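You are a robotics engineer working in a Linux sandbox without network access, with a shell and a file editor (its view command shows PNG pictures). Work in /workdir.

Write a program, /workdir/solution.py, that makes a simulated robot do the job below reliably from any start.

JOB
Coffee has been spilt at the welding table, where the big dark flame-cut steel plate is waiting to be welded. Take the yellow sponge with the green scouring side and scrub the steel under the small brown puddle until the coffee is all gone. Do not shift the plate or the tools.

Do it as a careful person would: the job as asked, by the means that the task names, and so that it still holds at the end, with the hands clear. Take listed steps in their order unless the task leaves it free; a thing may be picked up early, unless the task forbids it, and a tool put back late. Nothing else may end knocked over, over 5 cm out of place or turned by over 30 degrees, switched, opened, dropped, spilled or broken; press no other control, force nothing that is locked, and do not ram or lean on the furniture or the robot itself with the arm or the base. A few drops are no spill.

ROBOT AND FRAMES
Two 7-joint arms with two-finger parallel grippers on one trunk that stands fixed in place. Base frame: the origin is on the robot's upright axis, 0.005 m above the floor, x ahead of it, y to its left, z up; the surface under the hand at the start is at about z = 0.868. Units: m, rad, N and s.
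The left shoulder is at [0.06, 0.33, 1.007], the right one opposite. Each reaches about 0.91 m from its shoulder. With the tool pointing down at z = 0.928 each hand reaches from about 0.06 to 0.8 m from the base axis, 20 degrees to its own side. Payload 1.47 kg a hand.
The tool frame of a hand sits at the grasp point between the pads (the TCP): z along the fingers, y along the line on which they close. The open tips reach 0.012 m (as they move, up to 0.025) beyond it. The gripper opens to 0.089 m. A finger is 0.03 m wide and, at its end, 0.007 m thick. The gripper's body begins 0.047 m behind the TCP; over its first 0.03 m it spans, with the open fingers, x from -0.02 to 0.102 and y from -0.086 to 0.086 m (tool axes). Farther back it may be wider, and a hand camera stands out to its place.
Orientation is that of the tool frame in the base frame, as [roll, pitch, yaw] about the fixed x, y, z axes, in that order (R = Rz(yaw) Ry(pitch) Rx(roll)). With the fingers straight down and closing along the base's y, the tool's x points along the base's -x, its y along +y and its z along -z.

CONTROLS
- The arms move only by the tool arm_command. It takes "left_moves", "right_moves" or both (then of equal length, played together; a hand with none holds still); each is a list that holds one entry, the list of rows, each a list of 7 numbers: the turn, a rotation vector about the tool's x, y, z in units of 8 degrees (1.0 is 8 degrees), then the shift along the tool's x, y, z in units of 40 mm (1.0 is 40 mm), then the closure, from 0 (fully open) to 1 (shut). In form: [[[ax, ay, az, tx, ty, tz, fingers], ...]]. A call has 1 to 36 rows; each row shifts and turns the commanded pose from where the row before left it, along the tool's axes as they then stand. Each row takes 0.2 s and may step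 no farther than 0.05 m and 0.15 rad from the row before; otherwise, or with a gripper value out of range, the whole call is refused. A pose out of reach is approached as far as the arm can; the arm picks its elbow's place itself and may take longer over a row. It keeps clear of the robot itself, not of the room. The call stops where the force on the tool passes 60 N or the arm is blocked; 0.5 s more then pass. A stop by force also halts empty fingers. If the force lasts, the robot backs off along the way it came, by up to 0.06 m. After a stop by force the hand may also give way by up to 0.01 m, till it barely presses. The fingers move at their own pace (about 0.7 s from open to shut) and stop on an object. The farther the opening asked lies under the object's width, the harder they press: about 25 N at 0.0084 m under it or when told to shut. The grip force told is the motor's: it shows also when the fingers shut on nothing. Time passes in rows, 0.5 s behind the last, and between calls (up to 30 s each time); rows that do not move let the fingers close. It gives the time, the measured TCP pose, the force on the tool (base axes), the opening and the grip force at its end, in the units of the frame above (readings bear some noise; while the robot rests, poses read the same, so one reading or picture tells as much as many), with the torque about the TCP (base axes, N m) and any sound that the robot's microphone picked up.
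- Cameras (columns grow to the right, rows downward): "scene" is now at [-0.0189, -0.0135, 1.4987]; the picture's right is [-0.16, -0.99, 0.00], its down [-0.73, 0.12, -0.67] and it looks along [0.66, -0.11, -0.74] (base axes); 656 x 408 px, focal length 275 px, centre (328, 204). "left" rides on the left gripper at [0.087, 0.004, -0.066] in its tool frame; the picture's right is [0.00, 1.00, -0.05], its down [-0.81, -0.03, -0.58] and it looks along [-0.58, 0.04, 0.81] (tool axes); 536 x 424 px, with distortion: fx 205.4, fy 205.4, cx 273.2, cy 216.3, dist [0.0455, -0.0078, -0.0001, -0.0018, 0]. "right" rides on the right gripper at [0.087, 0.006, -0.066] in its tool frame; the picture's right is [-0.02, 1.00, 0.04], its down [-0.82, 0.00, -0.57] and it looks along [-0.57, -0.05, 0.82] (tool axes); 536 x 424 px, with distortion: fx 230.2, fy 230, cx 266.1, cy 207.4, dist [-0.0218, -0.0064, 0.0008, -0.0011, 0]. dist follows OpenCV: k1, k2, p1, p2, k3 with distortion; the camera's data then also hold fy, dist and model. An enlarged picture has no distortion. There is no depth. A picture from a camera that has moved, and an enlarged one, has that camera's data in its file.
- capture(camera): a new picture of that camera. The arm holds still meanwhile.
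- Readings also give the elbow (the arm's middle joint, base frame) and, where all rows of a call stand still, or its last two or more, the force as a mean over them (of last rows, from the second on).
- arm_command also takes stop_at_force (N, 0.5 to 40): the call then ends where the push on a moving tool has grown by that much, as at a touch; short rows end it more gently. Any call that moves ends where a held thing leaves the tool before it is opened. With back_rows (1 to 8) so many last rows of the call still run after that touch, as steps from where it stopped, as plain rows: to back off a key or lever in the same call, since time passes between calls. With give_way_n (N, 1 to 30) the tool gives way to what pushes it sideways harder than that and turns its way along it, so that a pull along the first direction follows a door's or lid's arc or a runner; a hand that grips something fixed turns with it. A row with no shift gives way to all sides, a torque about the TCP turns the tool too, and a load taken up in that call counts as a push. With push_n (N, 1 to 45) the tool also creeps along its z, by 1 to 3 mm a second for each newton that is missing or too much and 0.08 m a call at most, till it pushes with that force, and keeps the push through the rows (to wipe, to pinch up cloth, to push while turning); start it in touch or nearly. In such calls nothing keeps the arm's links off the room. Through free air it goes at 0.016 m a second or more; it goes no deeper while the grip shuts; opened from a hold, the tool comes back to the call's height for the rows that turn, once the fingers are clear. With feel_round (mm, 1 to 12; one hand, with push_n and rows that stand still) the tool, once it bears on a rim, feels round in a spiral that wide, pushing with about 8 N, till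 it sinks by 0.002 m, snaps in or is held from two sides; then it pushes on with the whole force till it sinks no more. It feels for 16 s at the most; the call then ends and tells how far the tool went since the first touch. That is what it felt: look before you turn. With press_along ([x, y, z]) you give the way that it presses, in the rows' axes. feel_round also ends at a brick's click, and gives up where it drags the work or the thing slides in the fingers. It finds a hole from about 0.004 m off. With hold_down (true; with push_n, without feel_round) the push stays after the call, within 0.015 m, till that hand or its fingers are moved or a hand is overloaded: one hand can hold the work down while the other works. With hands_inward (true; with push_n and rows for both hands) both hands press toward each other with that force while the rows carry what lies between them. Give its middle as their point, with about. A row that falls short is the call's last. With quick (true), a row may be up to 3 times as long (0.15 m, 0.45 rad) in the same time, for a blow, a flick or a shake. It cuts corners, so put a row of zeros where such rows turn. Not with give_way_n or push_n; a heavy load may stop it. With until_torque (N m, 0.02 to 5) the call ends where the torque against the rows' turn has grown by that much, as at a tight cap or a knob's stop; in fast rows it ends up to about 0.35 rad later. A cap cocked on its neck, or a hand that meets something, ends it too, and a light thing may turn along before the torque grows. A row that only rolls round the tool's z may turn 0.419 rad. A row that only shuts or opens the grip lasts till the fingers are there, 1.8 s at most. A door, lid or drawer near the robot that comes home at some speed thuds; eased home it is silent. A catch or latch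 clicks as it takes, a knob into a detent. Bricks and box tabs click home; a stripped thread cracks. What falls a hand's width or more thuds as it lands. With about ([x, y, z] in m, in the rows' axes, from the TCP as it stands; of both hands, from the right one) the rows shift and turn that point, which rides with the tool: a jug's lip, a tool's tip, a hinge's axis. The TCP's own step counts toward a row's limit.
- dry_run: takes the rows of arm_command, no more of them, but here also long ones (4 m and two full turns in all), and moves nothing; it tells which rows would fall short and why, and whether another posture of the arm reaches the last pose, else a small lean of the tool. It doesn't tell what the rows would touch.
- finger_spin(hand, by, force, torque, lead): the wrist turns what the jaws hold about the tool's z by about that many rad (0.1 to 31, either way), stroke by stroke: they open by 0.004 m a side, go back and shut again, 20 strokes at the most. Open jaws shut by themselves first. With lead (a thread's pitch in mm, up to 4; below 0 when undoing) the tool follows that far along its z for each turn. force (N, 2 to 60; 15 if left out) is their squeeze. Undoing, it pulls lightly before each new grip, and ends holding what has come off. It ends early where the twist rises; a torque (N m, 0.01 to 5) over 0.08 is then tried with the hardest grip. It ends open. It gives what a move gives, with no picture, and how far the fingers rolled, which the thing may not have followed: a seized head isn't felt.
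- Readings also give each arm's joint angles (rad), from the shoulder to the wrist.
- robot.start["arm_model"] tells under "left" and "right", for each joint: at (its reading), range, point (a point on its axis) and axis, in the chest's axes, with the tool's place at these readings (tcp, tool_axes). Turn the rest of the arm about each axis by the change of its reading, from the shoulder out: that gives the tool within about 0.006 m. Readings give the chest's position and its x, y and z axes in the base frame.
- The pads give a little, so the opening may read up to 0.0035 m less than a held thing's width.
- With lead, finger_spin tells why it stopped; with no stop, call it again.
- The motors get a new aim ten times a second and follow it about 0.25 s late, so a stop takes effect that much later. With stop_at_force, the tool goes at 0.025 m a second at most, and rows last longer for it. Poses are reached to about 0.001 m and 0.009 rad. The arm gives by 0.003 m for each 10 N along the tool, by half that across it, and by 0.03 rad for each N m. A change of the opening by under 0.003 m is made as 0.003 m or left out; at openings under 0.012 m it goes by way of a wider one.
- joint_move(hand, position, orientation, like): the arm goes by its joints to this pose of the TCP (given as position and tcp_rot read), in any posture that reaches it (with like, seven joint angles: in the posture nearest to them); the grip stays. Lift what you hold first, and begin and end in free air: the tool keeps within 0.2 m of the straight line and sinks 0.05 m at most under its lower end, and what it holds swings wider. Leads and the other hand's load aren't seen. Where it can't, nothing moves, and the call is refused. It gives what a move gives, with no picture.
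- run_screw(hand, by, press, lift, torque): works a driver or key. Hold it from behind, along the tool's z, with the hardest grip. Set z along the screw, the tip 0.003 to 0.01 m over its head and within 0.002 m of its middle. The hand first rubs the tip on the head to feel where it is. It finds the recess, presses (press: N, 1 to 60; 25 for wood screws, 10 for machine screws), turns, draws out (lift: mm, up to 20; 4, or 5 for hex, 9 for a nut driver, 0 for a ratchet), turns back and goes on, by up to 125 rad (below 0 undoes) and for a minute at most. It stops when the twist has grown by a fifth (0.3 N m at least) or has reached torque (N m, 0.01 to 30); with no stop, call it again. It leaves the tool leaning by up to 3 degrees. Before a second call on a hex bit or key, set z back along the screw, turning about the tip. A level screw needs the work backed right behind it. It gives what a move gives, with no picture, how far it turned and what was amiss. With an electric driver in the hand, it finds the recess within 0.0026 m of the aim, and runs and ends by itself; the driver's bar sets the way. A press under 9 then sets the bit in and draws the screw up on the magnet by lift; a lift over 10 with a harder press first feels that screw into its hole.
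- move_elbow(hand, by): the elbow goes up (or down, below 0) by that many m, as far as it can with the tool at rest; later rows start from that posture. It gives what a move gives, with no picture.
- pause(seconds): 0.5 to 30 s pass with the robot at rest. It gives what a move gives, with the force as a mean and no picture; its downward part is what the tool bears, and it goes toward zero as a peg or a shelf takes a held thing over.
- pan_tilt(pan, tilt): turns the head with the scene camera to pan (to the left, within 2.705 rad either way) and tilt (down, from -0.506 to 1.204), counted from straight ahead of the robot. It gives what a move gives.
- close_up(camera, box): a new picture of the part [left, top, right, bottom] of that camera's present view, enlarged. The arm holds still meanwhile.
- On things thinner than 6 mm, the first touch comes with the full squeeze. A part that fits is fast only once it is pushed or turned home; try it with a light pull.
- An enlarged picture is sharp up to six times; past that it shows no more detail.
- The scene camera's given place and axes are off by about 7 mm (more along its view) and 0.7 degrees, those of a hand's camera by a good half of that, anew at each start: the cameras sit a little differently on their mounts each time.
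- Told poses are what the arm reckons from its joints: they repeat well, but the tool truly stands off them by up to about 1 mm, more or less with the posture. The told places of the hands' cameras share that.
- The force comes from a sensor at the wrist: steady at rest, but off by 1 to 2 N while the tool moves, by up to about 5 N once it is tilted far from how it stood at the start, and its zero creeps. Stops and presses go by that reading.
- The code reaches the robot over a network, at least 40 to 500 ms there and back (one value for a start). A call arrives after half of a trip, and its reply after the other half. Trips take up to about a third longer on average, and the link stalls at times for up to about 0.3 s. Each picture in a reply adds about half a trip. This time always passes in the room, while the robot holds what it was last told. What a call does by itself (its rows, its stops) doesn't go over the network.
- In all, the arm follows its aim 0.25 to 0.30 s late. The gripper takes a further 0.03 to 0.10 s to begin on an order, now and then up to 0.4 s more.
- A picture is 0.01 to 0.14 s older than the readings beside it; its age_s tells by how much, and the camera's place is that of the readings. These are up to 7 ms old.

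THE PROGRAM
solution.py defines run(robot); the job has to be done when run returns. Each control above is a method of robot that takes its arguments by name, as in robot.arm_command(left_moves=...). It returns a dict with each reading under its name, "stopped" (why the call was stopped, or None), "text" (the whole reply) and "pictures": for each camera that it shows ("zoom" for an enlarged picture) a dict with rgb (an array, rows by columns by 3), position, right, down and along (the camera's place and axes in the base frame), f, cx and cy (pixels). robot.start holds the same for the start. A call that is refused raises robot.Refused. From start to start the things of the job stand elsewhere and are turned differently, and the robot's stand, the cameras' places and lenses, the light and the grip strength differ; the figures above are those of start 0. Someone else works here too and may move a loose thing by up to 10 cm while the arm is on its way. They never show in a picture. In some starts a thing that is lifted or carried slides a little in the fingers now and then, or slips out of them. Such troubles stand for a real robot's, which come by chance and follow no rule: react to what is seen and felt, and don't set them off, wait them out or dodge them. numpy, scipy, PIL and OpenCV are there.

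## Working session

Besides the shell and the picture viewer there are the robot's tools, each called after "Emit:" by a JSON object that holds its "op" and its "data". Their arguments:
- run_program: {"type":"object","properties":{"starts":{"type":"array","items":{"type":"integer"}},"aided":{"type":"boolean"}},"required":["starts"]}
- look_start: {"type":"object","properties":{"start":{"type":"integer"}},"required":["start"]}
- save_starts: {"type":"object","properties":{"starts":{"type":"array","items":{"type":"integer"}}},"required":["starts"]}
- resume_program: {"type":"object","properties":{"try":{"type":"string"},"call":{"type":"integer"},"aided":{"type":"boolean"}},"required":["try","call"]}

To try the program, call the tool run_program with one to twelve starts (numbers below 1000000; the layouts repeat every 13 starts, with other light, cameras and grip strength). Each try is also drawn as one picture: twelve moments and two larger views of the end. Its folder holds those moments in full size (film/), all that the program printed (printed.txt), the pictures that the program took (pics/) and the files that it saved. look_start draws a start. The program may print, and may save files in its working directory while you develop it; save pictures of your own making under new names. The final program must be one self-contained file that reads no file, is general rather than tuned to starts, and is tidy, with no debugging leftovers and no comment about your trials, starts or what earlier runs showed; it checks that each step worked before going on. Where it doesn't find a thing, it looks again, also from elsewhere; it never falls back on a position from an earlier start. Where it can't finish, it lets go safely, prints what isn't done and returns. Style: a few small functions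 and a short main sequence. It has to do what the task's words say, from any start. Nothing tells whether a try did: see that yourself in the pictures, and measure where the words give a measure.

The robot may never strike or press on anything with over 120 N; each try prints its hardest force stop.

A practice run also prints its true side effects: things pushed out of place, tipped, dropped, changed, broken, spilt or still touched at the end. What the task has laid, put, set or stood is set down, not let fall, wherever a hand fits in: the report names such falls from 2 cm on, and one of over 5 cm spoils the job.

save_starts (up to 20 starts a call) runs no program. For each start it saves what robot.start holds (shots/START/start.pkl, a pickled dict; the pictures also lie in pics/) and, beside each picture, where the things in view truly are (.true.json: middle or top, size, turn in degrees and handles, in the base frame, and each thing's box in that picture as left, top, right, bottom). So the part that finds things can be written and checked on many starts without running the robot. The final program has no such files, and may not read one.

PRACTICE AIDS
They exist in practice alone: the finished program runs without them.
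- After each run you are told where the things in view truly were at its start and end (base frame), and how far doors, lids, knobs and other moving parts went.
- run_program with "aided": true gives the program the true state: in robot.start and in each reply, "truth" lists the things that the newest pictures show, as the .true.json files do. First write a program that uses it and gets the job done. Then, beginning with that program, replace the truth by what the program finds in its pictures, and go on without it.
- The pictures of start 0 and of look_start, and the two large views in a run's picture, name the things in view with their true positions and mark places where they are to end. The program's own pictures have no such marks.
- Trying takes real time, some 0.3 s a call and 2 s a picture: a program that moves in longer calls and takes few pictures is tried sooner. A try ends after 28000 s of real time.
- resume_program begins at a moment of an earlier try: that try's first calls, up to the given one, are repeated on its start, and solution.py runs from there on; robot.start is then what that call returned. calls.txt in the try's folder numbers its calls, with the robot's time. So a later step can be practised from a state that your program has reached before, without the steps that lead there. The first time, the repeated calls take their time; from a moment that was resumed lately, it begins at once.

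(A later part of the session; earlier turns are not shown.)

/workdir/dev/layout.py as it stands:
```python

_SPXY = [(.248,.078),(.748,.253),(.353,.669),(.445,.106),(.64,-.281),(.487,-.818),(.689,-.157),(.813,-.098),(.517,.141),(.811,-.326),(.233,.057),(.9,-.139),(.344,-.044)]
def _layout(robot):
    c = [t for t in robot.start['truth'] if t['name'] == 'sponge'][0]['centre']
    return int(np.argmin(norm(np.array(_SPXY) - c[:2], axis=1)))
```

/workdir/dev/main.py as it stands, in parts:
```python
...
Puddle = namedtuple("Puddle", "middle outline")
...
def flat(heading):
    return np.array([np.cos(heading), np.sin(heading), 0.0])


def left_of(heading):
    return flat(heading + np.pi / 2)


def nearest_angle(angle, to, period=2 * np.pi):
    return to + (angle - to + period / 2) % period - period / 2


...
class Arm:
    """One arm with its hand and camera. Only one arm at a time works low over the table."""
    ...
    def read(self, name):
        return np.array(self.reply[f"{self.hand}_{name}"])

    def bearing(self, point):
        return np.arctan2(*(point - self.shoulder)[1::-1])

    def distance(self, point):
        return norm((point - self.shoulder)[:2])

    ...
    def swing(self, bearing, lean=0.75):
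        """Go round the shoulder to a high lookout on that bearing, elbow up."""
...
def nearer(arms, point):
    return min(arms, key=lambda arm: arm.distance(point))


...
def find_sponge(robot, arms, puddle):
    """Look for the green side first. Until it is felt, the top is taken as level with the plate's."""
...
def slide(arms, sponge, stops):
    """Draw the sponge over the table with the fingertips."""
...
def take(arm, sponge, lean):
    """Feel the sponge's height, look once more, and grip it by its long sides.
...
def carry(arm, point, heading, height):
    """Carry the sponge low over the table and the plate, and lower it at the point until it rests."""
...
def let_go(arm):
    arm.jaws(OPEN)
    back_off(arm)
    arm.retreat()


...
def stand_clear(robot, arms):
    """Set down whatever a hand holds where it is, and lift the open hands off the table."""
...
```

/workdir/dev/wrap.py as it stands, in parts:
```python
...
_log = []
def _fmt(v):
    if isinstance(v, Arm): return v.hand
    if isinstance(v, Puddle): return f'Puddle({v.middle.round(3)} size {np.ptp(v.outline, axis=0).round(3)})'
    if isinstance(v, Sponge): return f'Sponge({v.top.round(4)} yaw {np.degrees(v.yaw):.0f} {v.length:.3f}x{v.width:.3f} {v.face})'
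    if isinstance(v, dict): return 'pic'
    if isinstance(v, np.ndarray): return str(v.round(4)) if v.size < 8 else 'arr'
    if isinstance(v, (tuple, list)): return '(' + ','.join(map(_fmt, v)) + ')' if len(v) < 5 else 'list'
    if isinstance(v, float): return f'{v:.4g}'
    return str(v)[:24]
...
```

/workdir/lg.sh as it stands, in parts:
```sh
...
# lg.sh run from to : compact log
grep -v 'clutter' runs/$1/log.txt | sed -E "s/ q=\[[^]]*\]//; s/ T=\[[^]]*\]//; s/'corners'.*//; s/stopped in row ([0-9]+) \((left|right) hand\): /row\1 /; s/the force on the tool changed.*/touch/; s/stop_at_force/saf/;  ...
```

```bash
cd /workdir && wc -l dev/main.py && ls dev && ls runs | cut -c1-3 | uniq -c | tr '\n' ' ' && sed -n '/^# -* handling/,$p' dev/main.py
```

```text
665 dev/main.py
a_head.py
b_arm.py
data.py
e1.py
e2.py
e3.py
e4.py
fault.py
layout.py
lib0.py
main.py
main_v1.py
wrap.py
      1 002       1 003       1 004       1 005      12 006       3 008       8 009      12 013      12 014      10 015       6 016 # ---------------------------------------------------------------- handling

def touch_top(arm, sponge, heading, lean):
    """Rest the half-shut fingertips on the sponge; return the height of its top."""
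    arm.hover(sponge.top + 0.12 * UP, heading, lean)
    arm.jaws(0.5 * sponge.width)
    arm.hover(sponge.top + 0.08 * UP, heading, lean)
    if not arm.lower_to(sponge.top[2] + 0.005):
        raise Trouble("the sponge was not felt where it was seen")
    return arm.read("position")[2] - 0.023 * np.cos(lean) - 0.015 * np.sin(lean)


def back_off(arm):
    here = arm.read("position")
    way = [here + 0.035 * UP, here + 0.08 * UP - 0.05 * np.sin(arm.lean) * flat(arm.heading)]
    arm.play(arm.rows(way, arm.heading, arm.lean, step=0.03))


def slide(arms, sponge, stops):
    """Draw the sponge over the table with the fingertips."""
    way = [sponge.top, *stops]
    arm = min(arms, key=lambda arm: max(map(arm.distance, way)))
    far = max(way, key=arm.distance)
    heading = arm.bearing(far)
    if arm.distance(far) > 0.93:
        raise Trouble("the sponge is out of reach")
    lean = next((lean for lean in LEANS if arm.reaches(far, heading, lean)), 1.1)
    touch_top(arm, sponge, heading, lean)
    arm.rub(np.add(stops, arm.read("position") - sponge.top), force=4.0, step=0.008)
    back_off(arm)
    arm.jaws(OPEN)


def take(arm, sponge, lean):
    """Feel the sponge's height, look once more, and grip it by its long sides.

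    Return where it lay, or None if the fingers found no room beside it.
    """
    top = touch_top(arm, sponge, grasp_heading(arm, sponge), lean)
    depth = arm.read("position")[2] - BITE
    back_off(arm)
    arm.jaws(OPEN)
    seen = sponge_in(arm.picture(), top, sponge.face == "yellow")
    if seen is None or apart(seen, sponge) > 0.025 or abs(np.sin(seen.yaw - sponge.yaw)) > 0.3:
        raise Trouble("the sponge has moved")
    arm.move(at_height(seen.top, depth + BITE + 0.01), nearest_angle(seen.yaw, arm.heading, np.pi))
    if arm.lower_to(depth, force=3.0) and arm.read("position")[2] > depth + 0.006:
        back_off(arm)
        return None
    arm.jaws(SQUEEZE * seen.width)
    if not arm.holds():
        raise Trouble("the fingers shut on nothing")
    return seen


def carry(arm, point, heading, height):
    """Carry the sponge low over the table and the plate, and lower it at the point until it rests."""
    arm.move(at_height(arm.read("position"), height), step=0.02)
    arm.move(arm.drawn_in(at_height(point, height), heading, arm.lean), heading)
    rests = arm.holds() and arm.lower_to(point[2] - 0.02)
    if not arm.holds():
        raise Trouble("the sponge has slipped out")
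    if not rests:
        raise Trouble("nothing was felt under the sponge")


def scrub(arm, puddle):
    path = scrub_path(puddle, arm.heading)
    for strokes in (path, path[::-1]):
        arm.rub(strokes, SCRUB_FORCE, step=0.02)
        if not arm.holds() or not arm.presses():
            raise Trouble("the sponge did not stay pressed on the steel")


def let_go(arm):
    arm.jaws(OPEN)
    back_off(arm)
    arm.retreat()


# ---------------------------------------------------------------- the job

def fetch(robot, arms, puddle, trail):
    """Grip the sponge with a hand that reaches the puddle. The trail lists the places it has left."""
    cramped = False
    for _ in range(7):
        sponge = find_sponge(robot, arms, puddle)
        plans = (plan_grasp(arms, [sponge, place], puddle) for place in [*trail, sponge])
        arm, lean = next(filter(None, plans), (None, None))
        if sponge.face == "edge" and trail and trail[0].face == "green":
            slide(arms, sponge, [sponge.top + 0.5 * sponge.length * left_of(sponge.yaw)])   # lays it flat
        elif cramped or arm is None:
            slide(arms, sponge, [plan_slide(arms, sponge, puddle)])
            trail.append(sponge)
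            cramped = False
        elif place := take(arm, sponge, lean):
            trail.append(place)
            return arm
        else:
            cramped = True
    raise Trouble("the sponge could not be gripped")


def wipe(robot, arms, puddle, trail):
    """Fetch the sponge, scrub, and lay the sponge down as far back on its trail as the hand reaches."""
    arm = fetch(robot, arms, puddle, trail)
    height = max(puddle.middle[2], trail[-1].top[2]) + CARRY
    carry(arm, puddle.middle, arm.bearing(puddle.middle), height)
    scrub(arm, puddle)
    for index, place in enumerate(trail):
        if arm.reaches(place.top, grasp_heading(arm, place), arm.lean):
            del trail[index + 1:]
    carry(arm, trail[-1].top, grasp_heading(arm, trail[-1]), height)
    let_go(arm)


def check(robot, arms, puddle):
    return coffee_left(nearer(arms, puddle.middle).inspect(puddle.middle), puddle)


def clean(robot, arms, puddle, trail):
    """Wipe the puddle, and then whatever is left of it, until the steel looks clean."""
    dirt = puddle
    for _ in range(4):
        persist(8, wipe, robot, arms, dirt, trail)
        left = persist(2, check, robot, arms, puddle)
        if not left:
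            return
        dirt = Puddle(puddle.middle, np.vstack([left, grown(puddle.middle, 0.02)]))
    raise Trouble("some coffee is left")


def tidy(robot, arms, puddle, trail):
    """Draw the sponge back along its trail, unless it already lies where it was found."""
    for _ in range(3):
        sponge = find_sponge(robot, arms, puddle)
        if sponge.face != trail[0].face:
            raise Trouble("it lies on another face")
        if apart(sponge, trail[0]) < 0.025:
            return
        slide(arms, sponge, [place.top for place in reversed(trail)])
        del trail[1:]
    raise Trouble("it did not follow the fingertips")


def stand_clear(robot, arms):
    """Set down whatever a hand holds where it is, and lift the open hands off the table."""
    for arm in filter(Arm.is_low, arms):
        with suppress(Trouble, robot.Refused):
            if arm.holds() and not arm.presses():
                arm.lower_to(arm.read("position")[2] - 0.1)
            let_go(arm)


def persist(tries, step, robot, arms, *facts):
    """Do the step; after a mishap, stand clear and begin it anew."""
    for left in reversed(range(tries)):
        try:
            return step(robot, arms, *facts)
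        except (Trouble, robot.Refused) as mishap:
            stand_clear(robot, arms)
            if not left:
                raise Trouble(mishap) from mishap
            print("Trying again:", mishap)


def run(robot):
    left, right = arms = Arm(robot, "left"), Arm(robot, "right")
    left.other, right.other = right, left
    trail, undone = [], "the steel is not seen to be clean"
    try:
        puddle = persist(2, find_puddle, robot, arms)
        clean(robot, arms, puddle, trail)
        undone = "the coffee is gone, but the sponge is not back as it lay"
        persist(2, tidy, robot, arms, puddle, trail)
        print("Done: the coffee is gone and the sponge is back in its place.")
    except Trouble as trouble:
        print(f"Not done: {undone} ({trouble}).")
```

```bash
cd /workdir && cat > dev/prelude.py <<'E'

_PL={2:(.734,.624),4:(.729,-.587),5:(.144,-.915),6:(.683,-.623),7:(.716,-.569),8:(.832,-.019),9:(.614,-.705),11:(.721,-.599),1:(.886,-.132),0:(.61,-.03),3:(.659,.025),10:(.554,-.093),12:(.579,-.079)}
_YW={2:-141,4:137,5:91,6:142,7:141,8:177,9:135,11:139,1:175,0:-176,3:175,10:179,12:-178}
_TG={0:(-.32,.39,88),1:(-.33,.42,-88),2:(-.345,.18,88),3:(-.35,.33,50),4:(-.1,.45,88),5:(-.33,.05,-88),6:(-.1,.44,60),7:(-.34,.06,88),8:(-.12,.42,-85),9:(-.34,.08,-60),10:(-.2,.36,-50),11:(-.1,.42,-70),12:(-.22,.34,45)}
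_run2 = run
def run(robot):
    L = _layout(robot); t = [t for t in robot.start['truth'] if t['name'] == 'sponge'][0]
    l, r = arms = Arm(robot, 'left'), Arm(robot, 'right'); l.other, r.other = r, l
    a = np.radians(_YW[L] - 180); O = np.r_[_PL[L], t['top_z'] - 0.004]
    at = lambda x, y: O + x * flat(a) + y * left_of(a)
    pud = Puddle(at(0, -0.09), None); x, y, dy = _TG[L]; T = at(x, y)
    yaw = nearer(arms, pud.middle).bearing(T) + np.radians(dy)
    s = find_sponge(robot, arms, pud)
    M = min((at(-.29, y) for y in np.arange(.08, .3, .02)), key=lambda m: abs(nearer(arms, m).distance(m) - 0.48))
    slide(arms, s, [M]); s = find_sponge(robot, arms, pud); arm = nearer(arms, M)
    s = take(arm, s, 0.0)
    carry(arm, s.top, nearest_angle(yaw, arm.bearing(s.top), np.pi), s.top[2] + 0.02); let_go(arm)
    slide(arms, find_sponge(robot, arms, pud), [T]); stand_clear(robot, arms)
    for arm in arms: arm.swing(0.0, 0.3)
    rep = robot.pan_tilt(pan=robot.start['head pan, tilt'][0], tilt=0.85)
    class R:
        start = {**robot.start, **rep}
        def __getattr__(s, n): return getattr(robot, n)
    _log.append(f'< TARGET {T.round(3)} {np.degrees(yaw):.0f}')
    _run2(R())
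E
cat dev/main.py dev/wrap.py dev/layout.py dev/prelude.py > solution.py; sed -i 's/if isinstance(v, Puddle): return/if isinstance(v, Puddle) and v.outline is None: return "P"\n    if isinstance(v, Puddle): return/' solution.py; python3 -c "import ast;ast.parse(open('solution.py').read())"
```

```text
(no output)
```

Emit:
{"op": "run_program", "data": {"starts": [39,40,41,42,43,44,47,49,50], "aided": true}}

```text
start 39: the program ran to its end; ended at 372 s after 209 calls; force stops 0; side effects: none; picture: runs/017_start39/film.png
truly, at the start (base frame, m): sponge middle [0.248, 0.078, 0.884]; pliers jaw middle [0.416, -0.221, 0.873], turned to -0.0 degrees (shut 0.0, open 28.0); long pliers middle [0.429, -0.219, 0.874], turned -66.0 degrees; marker pen middle [0.386, 0.455, 0.876], turned -172.0 degrees; marker cap middle [0.339, 0.448, 0.876], turned -172.0 degrees; flame-cut crank plate middle [0.61, -0.03, 0.882], turned -176.0 degrees; large washer middle [0.264, 0.477, 0.871], turned 144.0 degrees; draw bolt middle [0.347, -0.481, 0.88], turned 107.0 degrees; calculator middle [0.641, -0.368, 0.918], turned 159.0 degrees; steel wire brush middle [0.796, 0.238, 0.887], turned -77.0 degrees; tape measure middle [0.274, 0.568, 0.899], turned 166.0 degrees
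truly, at the end (base frame, m): sponge middle [0.26, 0.33, 0.884]; flux tin lid middle [0.424, -0.747, 0.954], turned -176.0 degrees; flux tin middle [0.424, -0.747, 0.91], turned -176.0 degrees; marker cap middle [0.339, 0.448, 0.876], turned -172.0 degrees; marker pen middle [0.386, 0.455, 0.876], turned -172.0 degrees
truly, parts that move: pliers jaw turns from 0 (shut) to 28 (open) degrees: -0 at the start, -0 to -0 on the way, -0 at the end; vice jaw slides from 0 (shut) to 78 (open) mm: 29.1 at the start, 29.1 to 29.1 on the way, 29.1 at the end; vice screw handle turns from 0 (shut) to 3600 (open) degrees: 1350 at the start, 1350 to 1350 on the way, 1350 at the end
Trying again: the left hand fell short
Trying again: the left hand fell short
Trying again: the left hand fell short
Trying again: the left hand fell short
Trying again: the left hand fell short
Trying again: the left hand fell short
Trying again: the left hand fell short
Not done: the steel is not seen to be clean (the left hand fell short).

start 40: the program ran to its end; ended at 359 s after 189 calls; force stops 0; side effects: none; picture: runs/017_start40/film.png
truly, at the start (base frame, m): sponge middle [0.748, 0.253, 0.949]; pliers jaw middle [0.655, -0.247, 0.937], turned to 0.0 degrees (shut 0.0, open 28.0); long pliers middle [0.668, -0.253, 0.938], turned -101.0 degrees; large washer middle [0.558, 0.444, 0.935], turned -139.0 degrees; tape measure middle [0.628, 0.523, 0.965], turned 170.0 degrees
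truly, at the end (base frame, m): sponge middle [0.577, 0.301, 0.949]; large washer middle [0.558, 0.444, 0.935], turned -139.0 degrees; tape measure middle [0.628, 0.523, 0.965], turned 170.0 degrees; draw bolt nut middle [0.451, -0.604, 0.945], turned -130.0 degrees; flux tin lid middle [0.579, -0.856, 1.023], turned 175.0 degrees; marker cap middle [0.722, 0.384, 0.941], turned -118.0 degrees
truly, parts that move: pliers jaw turns from 0 (shut) to 28 (open) degrees: 0 at the start, 0 to 0 on the way, 0 at the end; vice jaw slides from 0 (shut) to 82 (open) mm: 30.9 at the start, 30.9 to 30.9 on the way, 30.9 at the end; welding gun trigger slides from 0 (shut) to 6 (open) mm: -0 at the start, -0 to -0 on the way, -0 at the end
Done: the coffee is gone and the sponge is back in its place.

start 41: the program ran to its end; ended at 197 s after 123 calls; force stops 0; side effects: none; picture: runs/017_start41/film.png
truly, at the start (base frame, m): sponge middle [0.352, 0.669, 0.991]; pliers jaw middle [0.594, 0.359, 0.979], turned to 0.0 degrees (shut 0.0, open 28.0); long pliers middle [0.609, 0.361, 0.979], turned -68.0 degrees
truly, at the end (base frame, m): sponge middle [0.354, 0.546, 0.991]
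truly, parts that move: pliers jaw turns from 0 (shut) to 28 (open) degrees: 0 at the start, 0 to 0 on the way, 0 at the end; welding gun trigger slides from 0 (shut) to 6 (open) mm: -0 at the start, -0 to -0 on the way, -0 at the end
Done: the coffee is gone and the sponge is back in its place.

start 42: the program ran to its end; ended at 284 s after 139 calls; force stops 0; side effects: none; picture: runs/017_start42/film.png
truly, at the start (base frame, m): sponge middle [0.445, 0.106, 0.899]; pliers jaw middle [0.414, -0.064, 0.888], turned to -0.0 degrees (shut 0.0, open 28.0); long pliers middle [0.425, -0.073, 0.889], turned -113.0 degrees; draw bolt middle [0.327, -0.382, 0.895], turned 104.0 degrees; draw bolt nut middle [0.242, -0.417, 0.895], turned 131.0 degrees; calculator middle [0.637, -0.316, 0.934], turned 150.0 degrees; shop rag middle [0.488, -0.447, 0.897], its own corners [[0.495, -0.471, 0.884], [0.414, -0.511, 0.885], [0.496, -0.434, 0.904], [0.542, -0.362, 0.934]], 44% lying open; large washer middle [0.387, 0.524, 0.886], turned 175.0 degrees; stock catalog middle [0.692, -0.351, 0.905], turned 171.0 degrees
truly, at the end (base frame, m): sponge middle [0.342, 0.382, 0.899]; tape measure middle [0.378, 0.663, 0.914], turned -168.0 degrees; vice jaw middle [0.53, 0.876, 0.986], slid to 0.0293 (shut 0.0, open 0.078)
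truly, parts that move: pliers jaw turns from 0 (shut) to 28 (open) degrees: -0 at the start, -0 to -0 on the way, -0 at the end; vice jaw slides from 0 (shut) to 78 (open) mm: 29.3 at the start, 29.3 to 29.3 on the way, 29.3 at the end; welding gun trigger slides from 0 (shut) to 6 (open) mm: -0 at the start, -0 to -0 on the way, -0 at the end
Done: the coffee is gone and the sponge is back in its place.

start 43: the program ran to its end; ended at 247 s after 143 calls; force stops 0; side effects: none; picture: runs/017_start43/film.png
truly, at the start (base frame, m): sponge middle [0.64, -0.281, 0.974]; pliers jaw middle [0.428, -0.539, 0.962], turned to 0.0 degrees (shut 0.0, open 28.0); long pliers middle [0.435, -0.553, 0.963], turned -139.0 degrees; draw bolt middle [0.168, -0.72, 0.97], turned -65.0 degrees
truly, at the end (base frame, m): sponge middle [0.846, -0.227, 0.974]; large washer middle [0.79, 0.037, 0.959], turned 111.0 degrees
truly, parts that move: pliers jaw turns from 0 (shut) to 28 (open) degrees: 0 at the start, 0 to 0 on the way, 0 at the end; welding gun trigger slides from 0 (shut) to 6 (open) mm: -0 at the start, -0 to -0 on the way, -0 at the end
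Done: the coffee is gone and the sponge is back in its place.

start 44: the program ran to its end; ended at 202 s after 119 calls; force stops 0; side effects: none; picture: runs/017_start44/film.png
truly, at the start (base frame, m): sponge middle [0.487, -0.818, 0.965]; large washer middle [0.633, -0.548, 0.951], turned 108.0 degrees; marker pen middle [0.729, -0.609, 0.957], turned 81.0 degrees; marker cap middle [0.738, -0.558, 0.957], turned 81.0 degrees; pliers jaw middle [0.037, -0.68, 0.954], turned to 0.0 degrees (shut 0.0, open 28.0)
truly, at the end (base frame, m): sponge middle [0.189, -0.591, 0.965]; pliers jaw middle [0.037, -0.68, 0.954], turned to 0.0 degrees (shut 0.0, open 28.0); long pliers middle [0.03, -0.693, 0.954], turned 165.0 degrees
truly, parts that move: pliers jaw turns from 0 (shut) to 28 (open) degrees: 0 at the start, 0 to 0 on the way, 0 at the end; welding gun trigger slides from 0 (shut) to 6 (open) mm: -0 at the start, -0 to -0 on the way, -0 at the end
Done: the coffee is gone and the sponge is back in its place.

start 47: the program ran to its end; ended at 376 s after 205 calls; force stops 0; side effects: none; picture: runs/017_start47/film.png
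truly, at the start (base frame, m): sponge middle [0.517, 0.141, 0.946]; pliers jaw middle [0.562, -0.172, 0.935], turned to 0.0 degrees (shut 0.0, open 28.0); long pliers middle [0.572, -0.183, 0.935], turned -124.0 degrees; large washer middle [0.52, 0.478, 0.932], turned 21.0 degrees
truly, at the end (base frame, m): sponge middle [0.732, 0.385, 0.946]; flux tin lid middle [0.545, -0.752, 1.02], turned 177.0 degrees; large washer middle [0.52, 0.478, 0.932], turned 21.0 degrees; marker cap middle [0.635, 0.561, 0.938], turned -165.0 degrees; marker pen middle [0.684, 0.574, 0.938], turned -165.0 degrees; draw bolt nut middle [0.405, -0.581, 0.942], turned -176.0 degrees; tape measure middle [0.566, 0.625, 0.962], turned 149.0 degrees; flux tin middle [0.545, -0.752, 0.974], turned 177.0 degrees; bar clamp release button middle [0.308, -0.878, 0.882], slid to -0.0 (shut 0.0, open 0.005)
truly, parts that move: pliers jaw turns from 0 (shut) to 28 (open) degrees: 0 at the start, 0 to 0 on the way, 0 at the end; welding gun trigger slides from 0 (shut) to 6 (open) mm: -0 at the start, -0 to -0 on the way, -0 at the end; bar clamp release button slides from 0 (shut) to 5 (open) mm: -0 at the start, -0 to -0 on the way, -0 at the end
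Done: the coffee is gone and the sponge is back in its place.

start 49: the program ran to its end; ended at 241 s after 129 calls; force stops 0; side effects: none; picture: runs/017_start49/film.png
truly, at the start (base frame, m): sponge middle [0.233, 0.057, 0.868]; long pliers middle [0.335, -0.264, 0.858], turned -103.0 degrees; pliers jaw middle [0.323, -0.258, 0.858], turned to -0.0 degrees (shut 0.0, open 28.0); calculator middle [0.557, -0.423, 0.901], turned 154.0 degrees; flame-cut crank plate middle [0.554, -0.093, 0.866], turned 179.0 degrees; large washer middle [0.275, 0.348, 0.855], turned -40.0 degrees; stock catalog middle [0.613, -0.452, 0.874], turned 175.0 degrees; marker pen middle [0.387, 0.432, 0.86], turned 177.0 degrees; draw bolt middle [0.264, -0.509, 0.864], turned 21.0 degrees; marker cap middle [0.341, 0.435, 0.86], turned 177.0 degrees; shop rag middle [0.422, -0.558, 0.866], its own corners [[0.443, -0.585, 0.853], [0.354, -0.63, 0.854], [0.429, -0.572, 0.867], [0.476, -0.47, 0.904]], 45% lying open; steel wire brush middle [0.743, 0.154, 0.87], turned -92.0 degrees; tape measure middle [0.263, 0.49, 0.882], turned 163.0 degrees
truly, at the end (base frame, m): sponge middle [0.359, 0.265, 0.868]; vice jaw middle [0.367, 0.716, 0.952], slid to 0.0282 (shut 0.0, open 0.075); vice screw handle middle [0.369, 0.812, 0.933], turned to 1350.0 degrees (shut 0.0, open 3600.0)
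truly, parts that move: pliers jaw turns from 0 (shut) to 28 (open) degrees: -0 at the start, -0 to -0 on the way, -0 at the end; vice jaw slides from 0 (shut) to 75 (open) mm: 28.2 at the start, 28.2 to 28.2 on the way, 28.2 at the end; vice screw handle turns from 0 (shut) to 3600 (open) degrees: 1350 at the start, 1350 to 1350 on the way, 1350 at the end
Done: the coffee is gone and the sponge is back in its place.

start 50: the program crashed; ended at 93 s after 48 calls; force stops 0; side effects: sponge tipped; picture: runs/017_start50/film.png
truly, at the start (base frame, m): sponge middle [0.9, -0.139, 0.948]; pliers jaw middle [0.453, -0.505, 0.937], turned to 0.0 degrees (shut 0.0, open 28.0); long pliers middle [0.461, -0.518, 0.937], turned -137.0 degrees; draw bolt middle [0.181, -0.75, 0.944], turned 22.0 degrees
truly, at the end (base frame, m): sponge middle [0.634, -0.323, 0.948]; large washer middle [0.845, -0.017, 0.934], turned 112.0 degrees; marker pen middle [0.956, 0.001, 0.94], turned 136.0 degrees; marker cap middle [0.919, 0.036, 0.94], turned 136.0 degrees; butt-welded plate middle [1.216, -0.345, 0.938], turned 152.0 degrees; tape measure middle [0.896, 0.109, 0.977], turned 14.0 degrees; steel wire brush middle [1.051, -0.532, 0.951], turned -115.0 degrees; short burred tube middle [1.199, -0.531, 0.947], turned -158.0 degrees; flame-cut crank plate middle [0.721, -0.599, 0.946], turned 139.0 degrees
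truly, parts that move: pliers jaw turns from 0 (shut) to 28 (open) degrees: 0 at the start, 0 to 0 on the way, 0 at the end; vice jaw slides from 0 (shut) to 83 (open) mm: 31.2 at the start, 31.2 to 31.2 on the way, 31.2 at the end
Traceback (most recent call last):
  File "solution.py", line 738, in run
    slide(arms, find_sponge(robot, arms, pud), [T]); stand_clear(robot, arms)
    ~~~~~^^^^^^^^^^^^^^^^^^^^^^^^^^^^^^^^^^^^^^^^^^
  File "solution.py", line 685, in g
    r = f(*a, **k)
  File "solution.py", line 516, in slide
    arm.rub(np.add(stops, arm.read("position") - sponge.top), force=4.0, step=0.008)
    ~~~~~~~^^^^^^^^^^^^^^^^^^^^^^^^^^^^^^^^^^^^^^^^^^^^^^^^^^^^^^^^^^^^^^^^^^^^^^^^^
  File "solution.py", line 308, in rub
    self.move(path, step=step, push_n=float(max(1, force + self.unloaded)), press_along=down.tolist())
    ~~~~~~~~~^^^^^^^^^^^^^^^^^^^^^^^^^^^^^^^^^^^^^^^^^^^^^^^^^^^^^^^^^^^^^^^^^^^^^^^^^^^^^^^^^^^^^^^^^
  File "solution.py", line 295, in move
    raise Trouble(stopped or f"the {self.hand} hand fell short")
<run_path>.Trouble: the right hand fell short
```

```bash
cd /workdir && grep -A400 TARGET runs/017_start39/log.txt | grep -A22 '> find_sponge' | head -30 | sed -E "s/ T=\[[^]]*\]//; s/'corners'.*//; s/stopped in row.*/STOP/" | cut -c1-190; echo; tail -n 14 runs/017_start50/log.txt | sed -E "s/'corners'.*//; s/stopped in row.*/STOP/" | cut -c1-220; grep -c PLATE runs/017*/log.txt | tr '\n' ' '; tail -n 3 runs/017_start50/calls.txt | cut -c1-400
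```

```text
> find_sponge <<run_path>._Spy object  (left,right) Puddle([ 0.628 -0.12   0.897] size [0.069 0.069 0.   ])
  11 capture left {'centre': [0.26, 0.33, 0.884], 
  12 capture right {'centre': [0.26, 0.33, 0.884], 
  13 arm_c r t=155.6 p=[0.2406, 0.2575, 1.3019] r=[-0.745, 1.274] F=[0.8, 0.8, -0.3] w=0.0889 g=0.0 q=[0.71, 0.06, 0.59, 1.35, -0.05, 0.99, 0.03]   
  14 capture right {'centre': [0.26, 0.33, 0.884], 
  15 close_up right {'centre': [0.26, 0.33, 0.884], 
< find_sponge = Sponge([0.262  0.3346 0.8974] yaw 161 0.093x0.063 green)
> plan_slide (left,right) Sponge([0.262  0.3346 0.8974] yaw 161 0.093x0.063 green) Puddle([ 0.628 -0.12   0.897] size [0.069 0.069 0.   ])
  16 joint r t=157.6 p=[0.527, -0.2923, 1.2997] r=[-0.752, 0.082] F=[-0.1, 0.2, -1.0] w=0.0889 g=0.0 q=[0.09, -0.45, -0.01, 1.85, 0.01, 0.99, -0.01]   
  17 joint r t=159.8 p=[0.2715, -0.7497, 1.2996] r=[-0.747, -1.103] F=[-1.0, -1.8, 0.0] w=0.0889 g=0.0 q=[-1.1, -0.44, -0.0, 1.84, 0.0, 0.99, -0.0]   
  18 joint l t=162.6 p=[0.53, 0.3412, 1.2996] r=[-0.749, 0.028] F=[-0.6, 0.0, 1.1] w=0.0889 g=0.0 q=[-0.03, -0.44, 0.0, 1.84, 0.0, 0.99, 0.0]   
  19 arm_c l t=165.0 p=[0.361, 0.3365, 1.3] r=[-0.15, 0.018] F=[-0.1, -0.4, 0.5] w=0.0889 g=0.0 q=[-0.03, -0.42, 0.01, 1.47, -0.0, 1.94, -0.01]   
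  20 capture left {'centre': [0.26, 0.33, 0.884], 
< plan_slide = [0.262  0.2746 0.8974]
> slide (left,right) Sponge([0.262  0.3346 0.8974] yaw 161 0.093x0.063 green) ([0.262  0.2746 0.8974])
> touch_top left Sponge([0.262  0.3346 0.8974] yaw 161 0.093x0.063 green) -0.269 1.1
  21 arm_c l t=168.8 p=[0.2764, 0.3339, 1.0606] r=[-0.96, -0.224] F=[0.1, 0.1, 1.3] w=0.0889 g=0.1 q=[-0.4, -2.02, -0.19, 3.12, 0.35, 1.24, -0.59]   
> stand_clear <<run_path>._Spy object  (left,right)
> let_go left
  22 arm_c l t=170.0 p=[0.2765, 0.334, 1.0606] r=[-0.96, -0.224] F=[-0.1, 0.2, 1.3] w=0.0889 g=0.0 q=[-0.4, -2.02, -0.19, 3.12, 0.35, 1.24, -0.59]   
  23 arm_c l t=171.7 p=[0.2335, 0.3462, 1.1407] r=[-1.099, -0.266] F=[0.3, 0.5, 1.3] w=0.0889 g=0.0 q=[-0.45, -1.95, -0.32, 2.9, 0.36, 1.32, -0.66]   
  24 arm_c l t=174.0 p=[0.3599, 0.357, 1.2992] r=[-0.15, 0.089] F=[-0.5, -0.3, 0.1] w=0.0889 g=0.0 q=[-0.54, -0.44, 0.24, 1.47, 0.14, 1.95, -0.15]   
< let_go = None
--
> find_sponge <<run_path>._Spy object  (left,right) Puddle([ 0.628 -0.12   0.897] size [0.069 0.069 0.   ])
  25 capture left {'centre': [0.26, 0.33, 0.884], 
  26 joint l t=176.2 p=[0.2733, 0.7492, 1.2999] r=[-0.747, 1.093] F=[-0.4, 0.4, 1.1] w=0.0889 g=0.1 q=[-1.1, -0.44, -0.0, 1.84, 0.0, 1.0, -0.01]   
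  27 joint r t=178.6 p=[0.497, -0.5041, 1.3001] r=[-0.749, -0.375] F=[-0.9, -0.5, -0.1] w=0.0889 g=0.1 q=[-0.37, -0.44, -0.0, 1.84, -0.01, 0.99, 0.0]   
  28 joint r t=180.2 p=[0.5006, -0.1687, 1.2997] r=[-0.749, 0.352] F=[-0.6, 0.7, -1.6] w=0.0889 g=0.0 q=[0.33, -0.45, 0.01, 1.84, 0.01, 0.99, -0.0]   
  29 arm_c r t=184.2 p=[0.2417, 0.2539, 1.3026] r=[-0.742, 1.267] F=[0.2, 0.9, -0.7] w=0.0889 g=0.0 q=[0.72, 0.05, 0.57, 1.35, -0.03, 1.0, 0.02]   

runs/017_start39/log.txt:1 runs/017_start40/log.txt:1 runs/017_start41/log.txt:1 runs/017_start42/log.txt:1 runs/017_start43/log.txt:1 runs/017_start44/log.txt:1 runs/017_start47/log.txt:1 runs/017_start49/log.txt:1 46 80.5 s arm_command
47 88.5 s arm_command
48 92.4 s arm_commandtail: cannot open 'runs/017_start50/log.txt' for reading: No such file or directory
```

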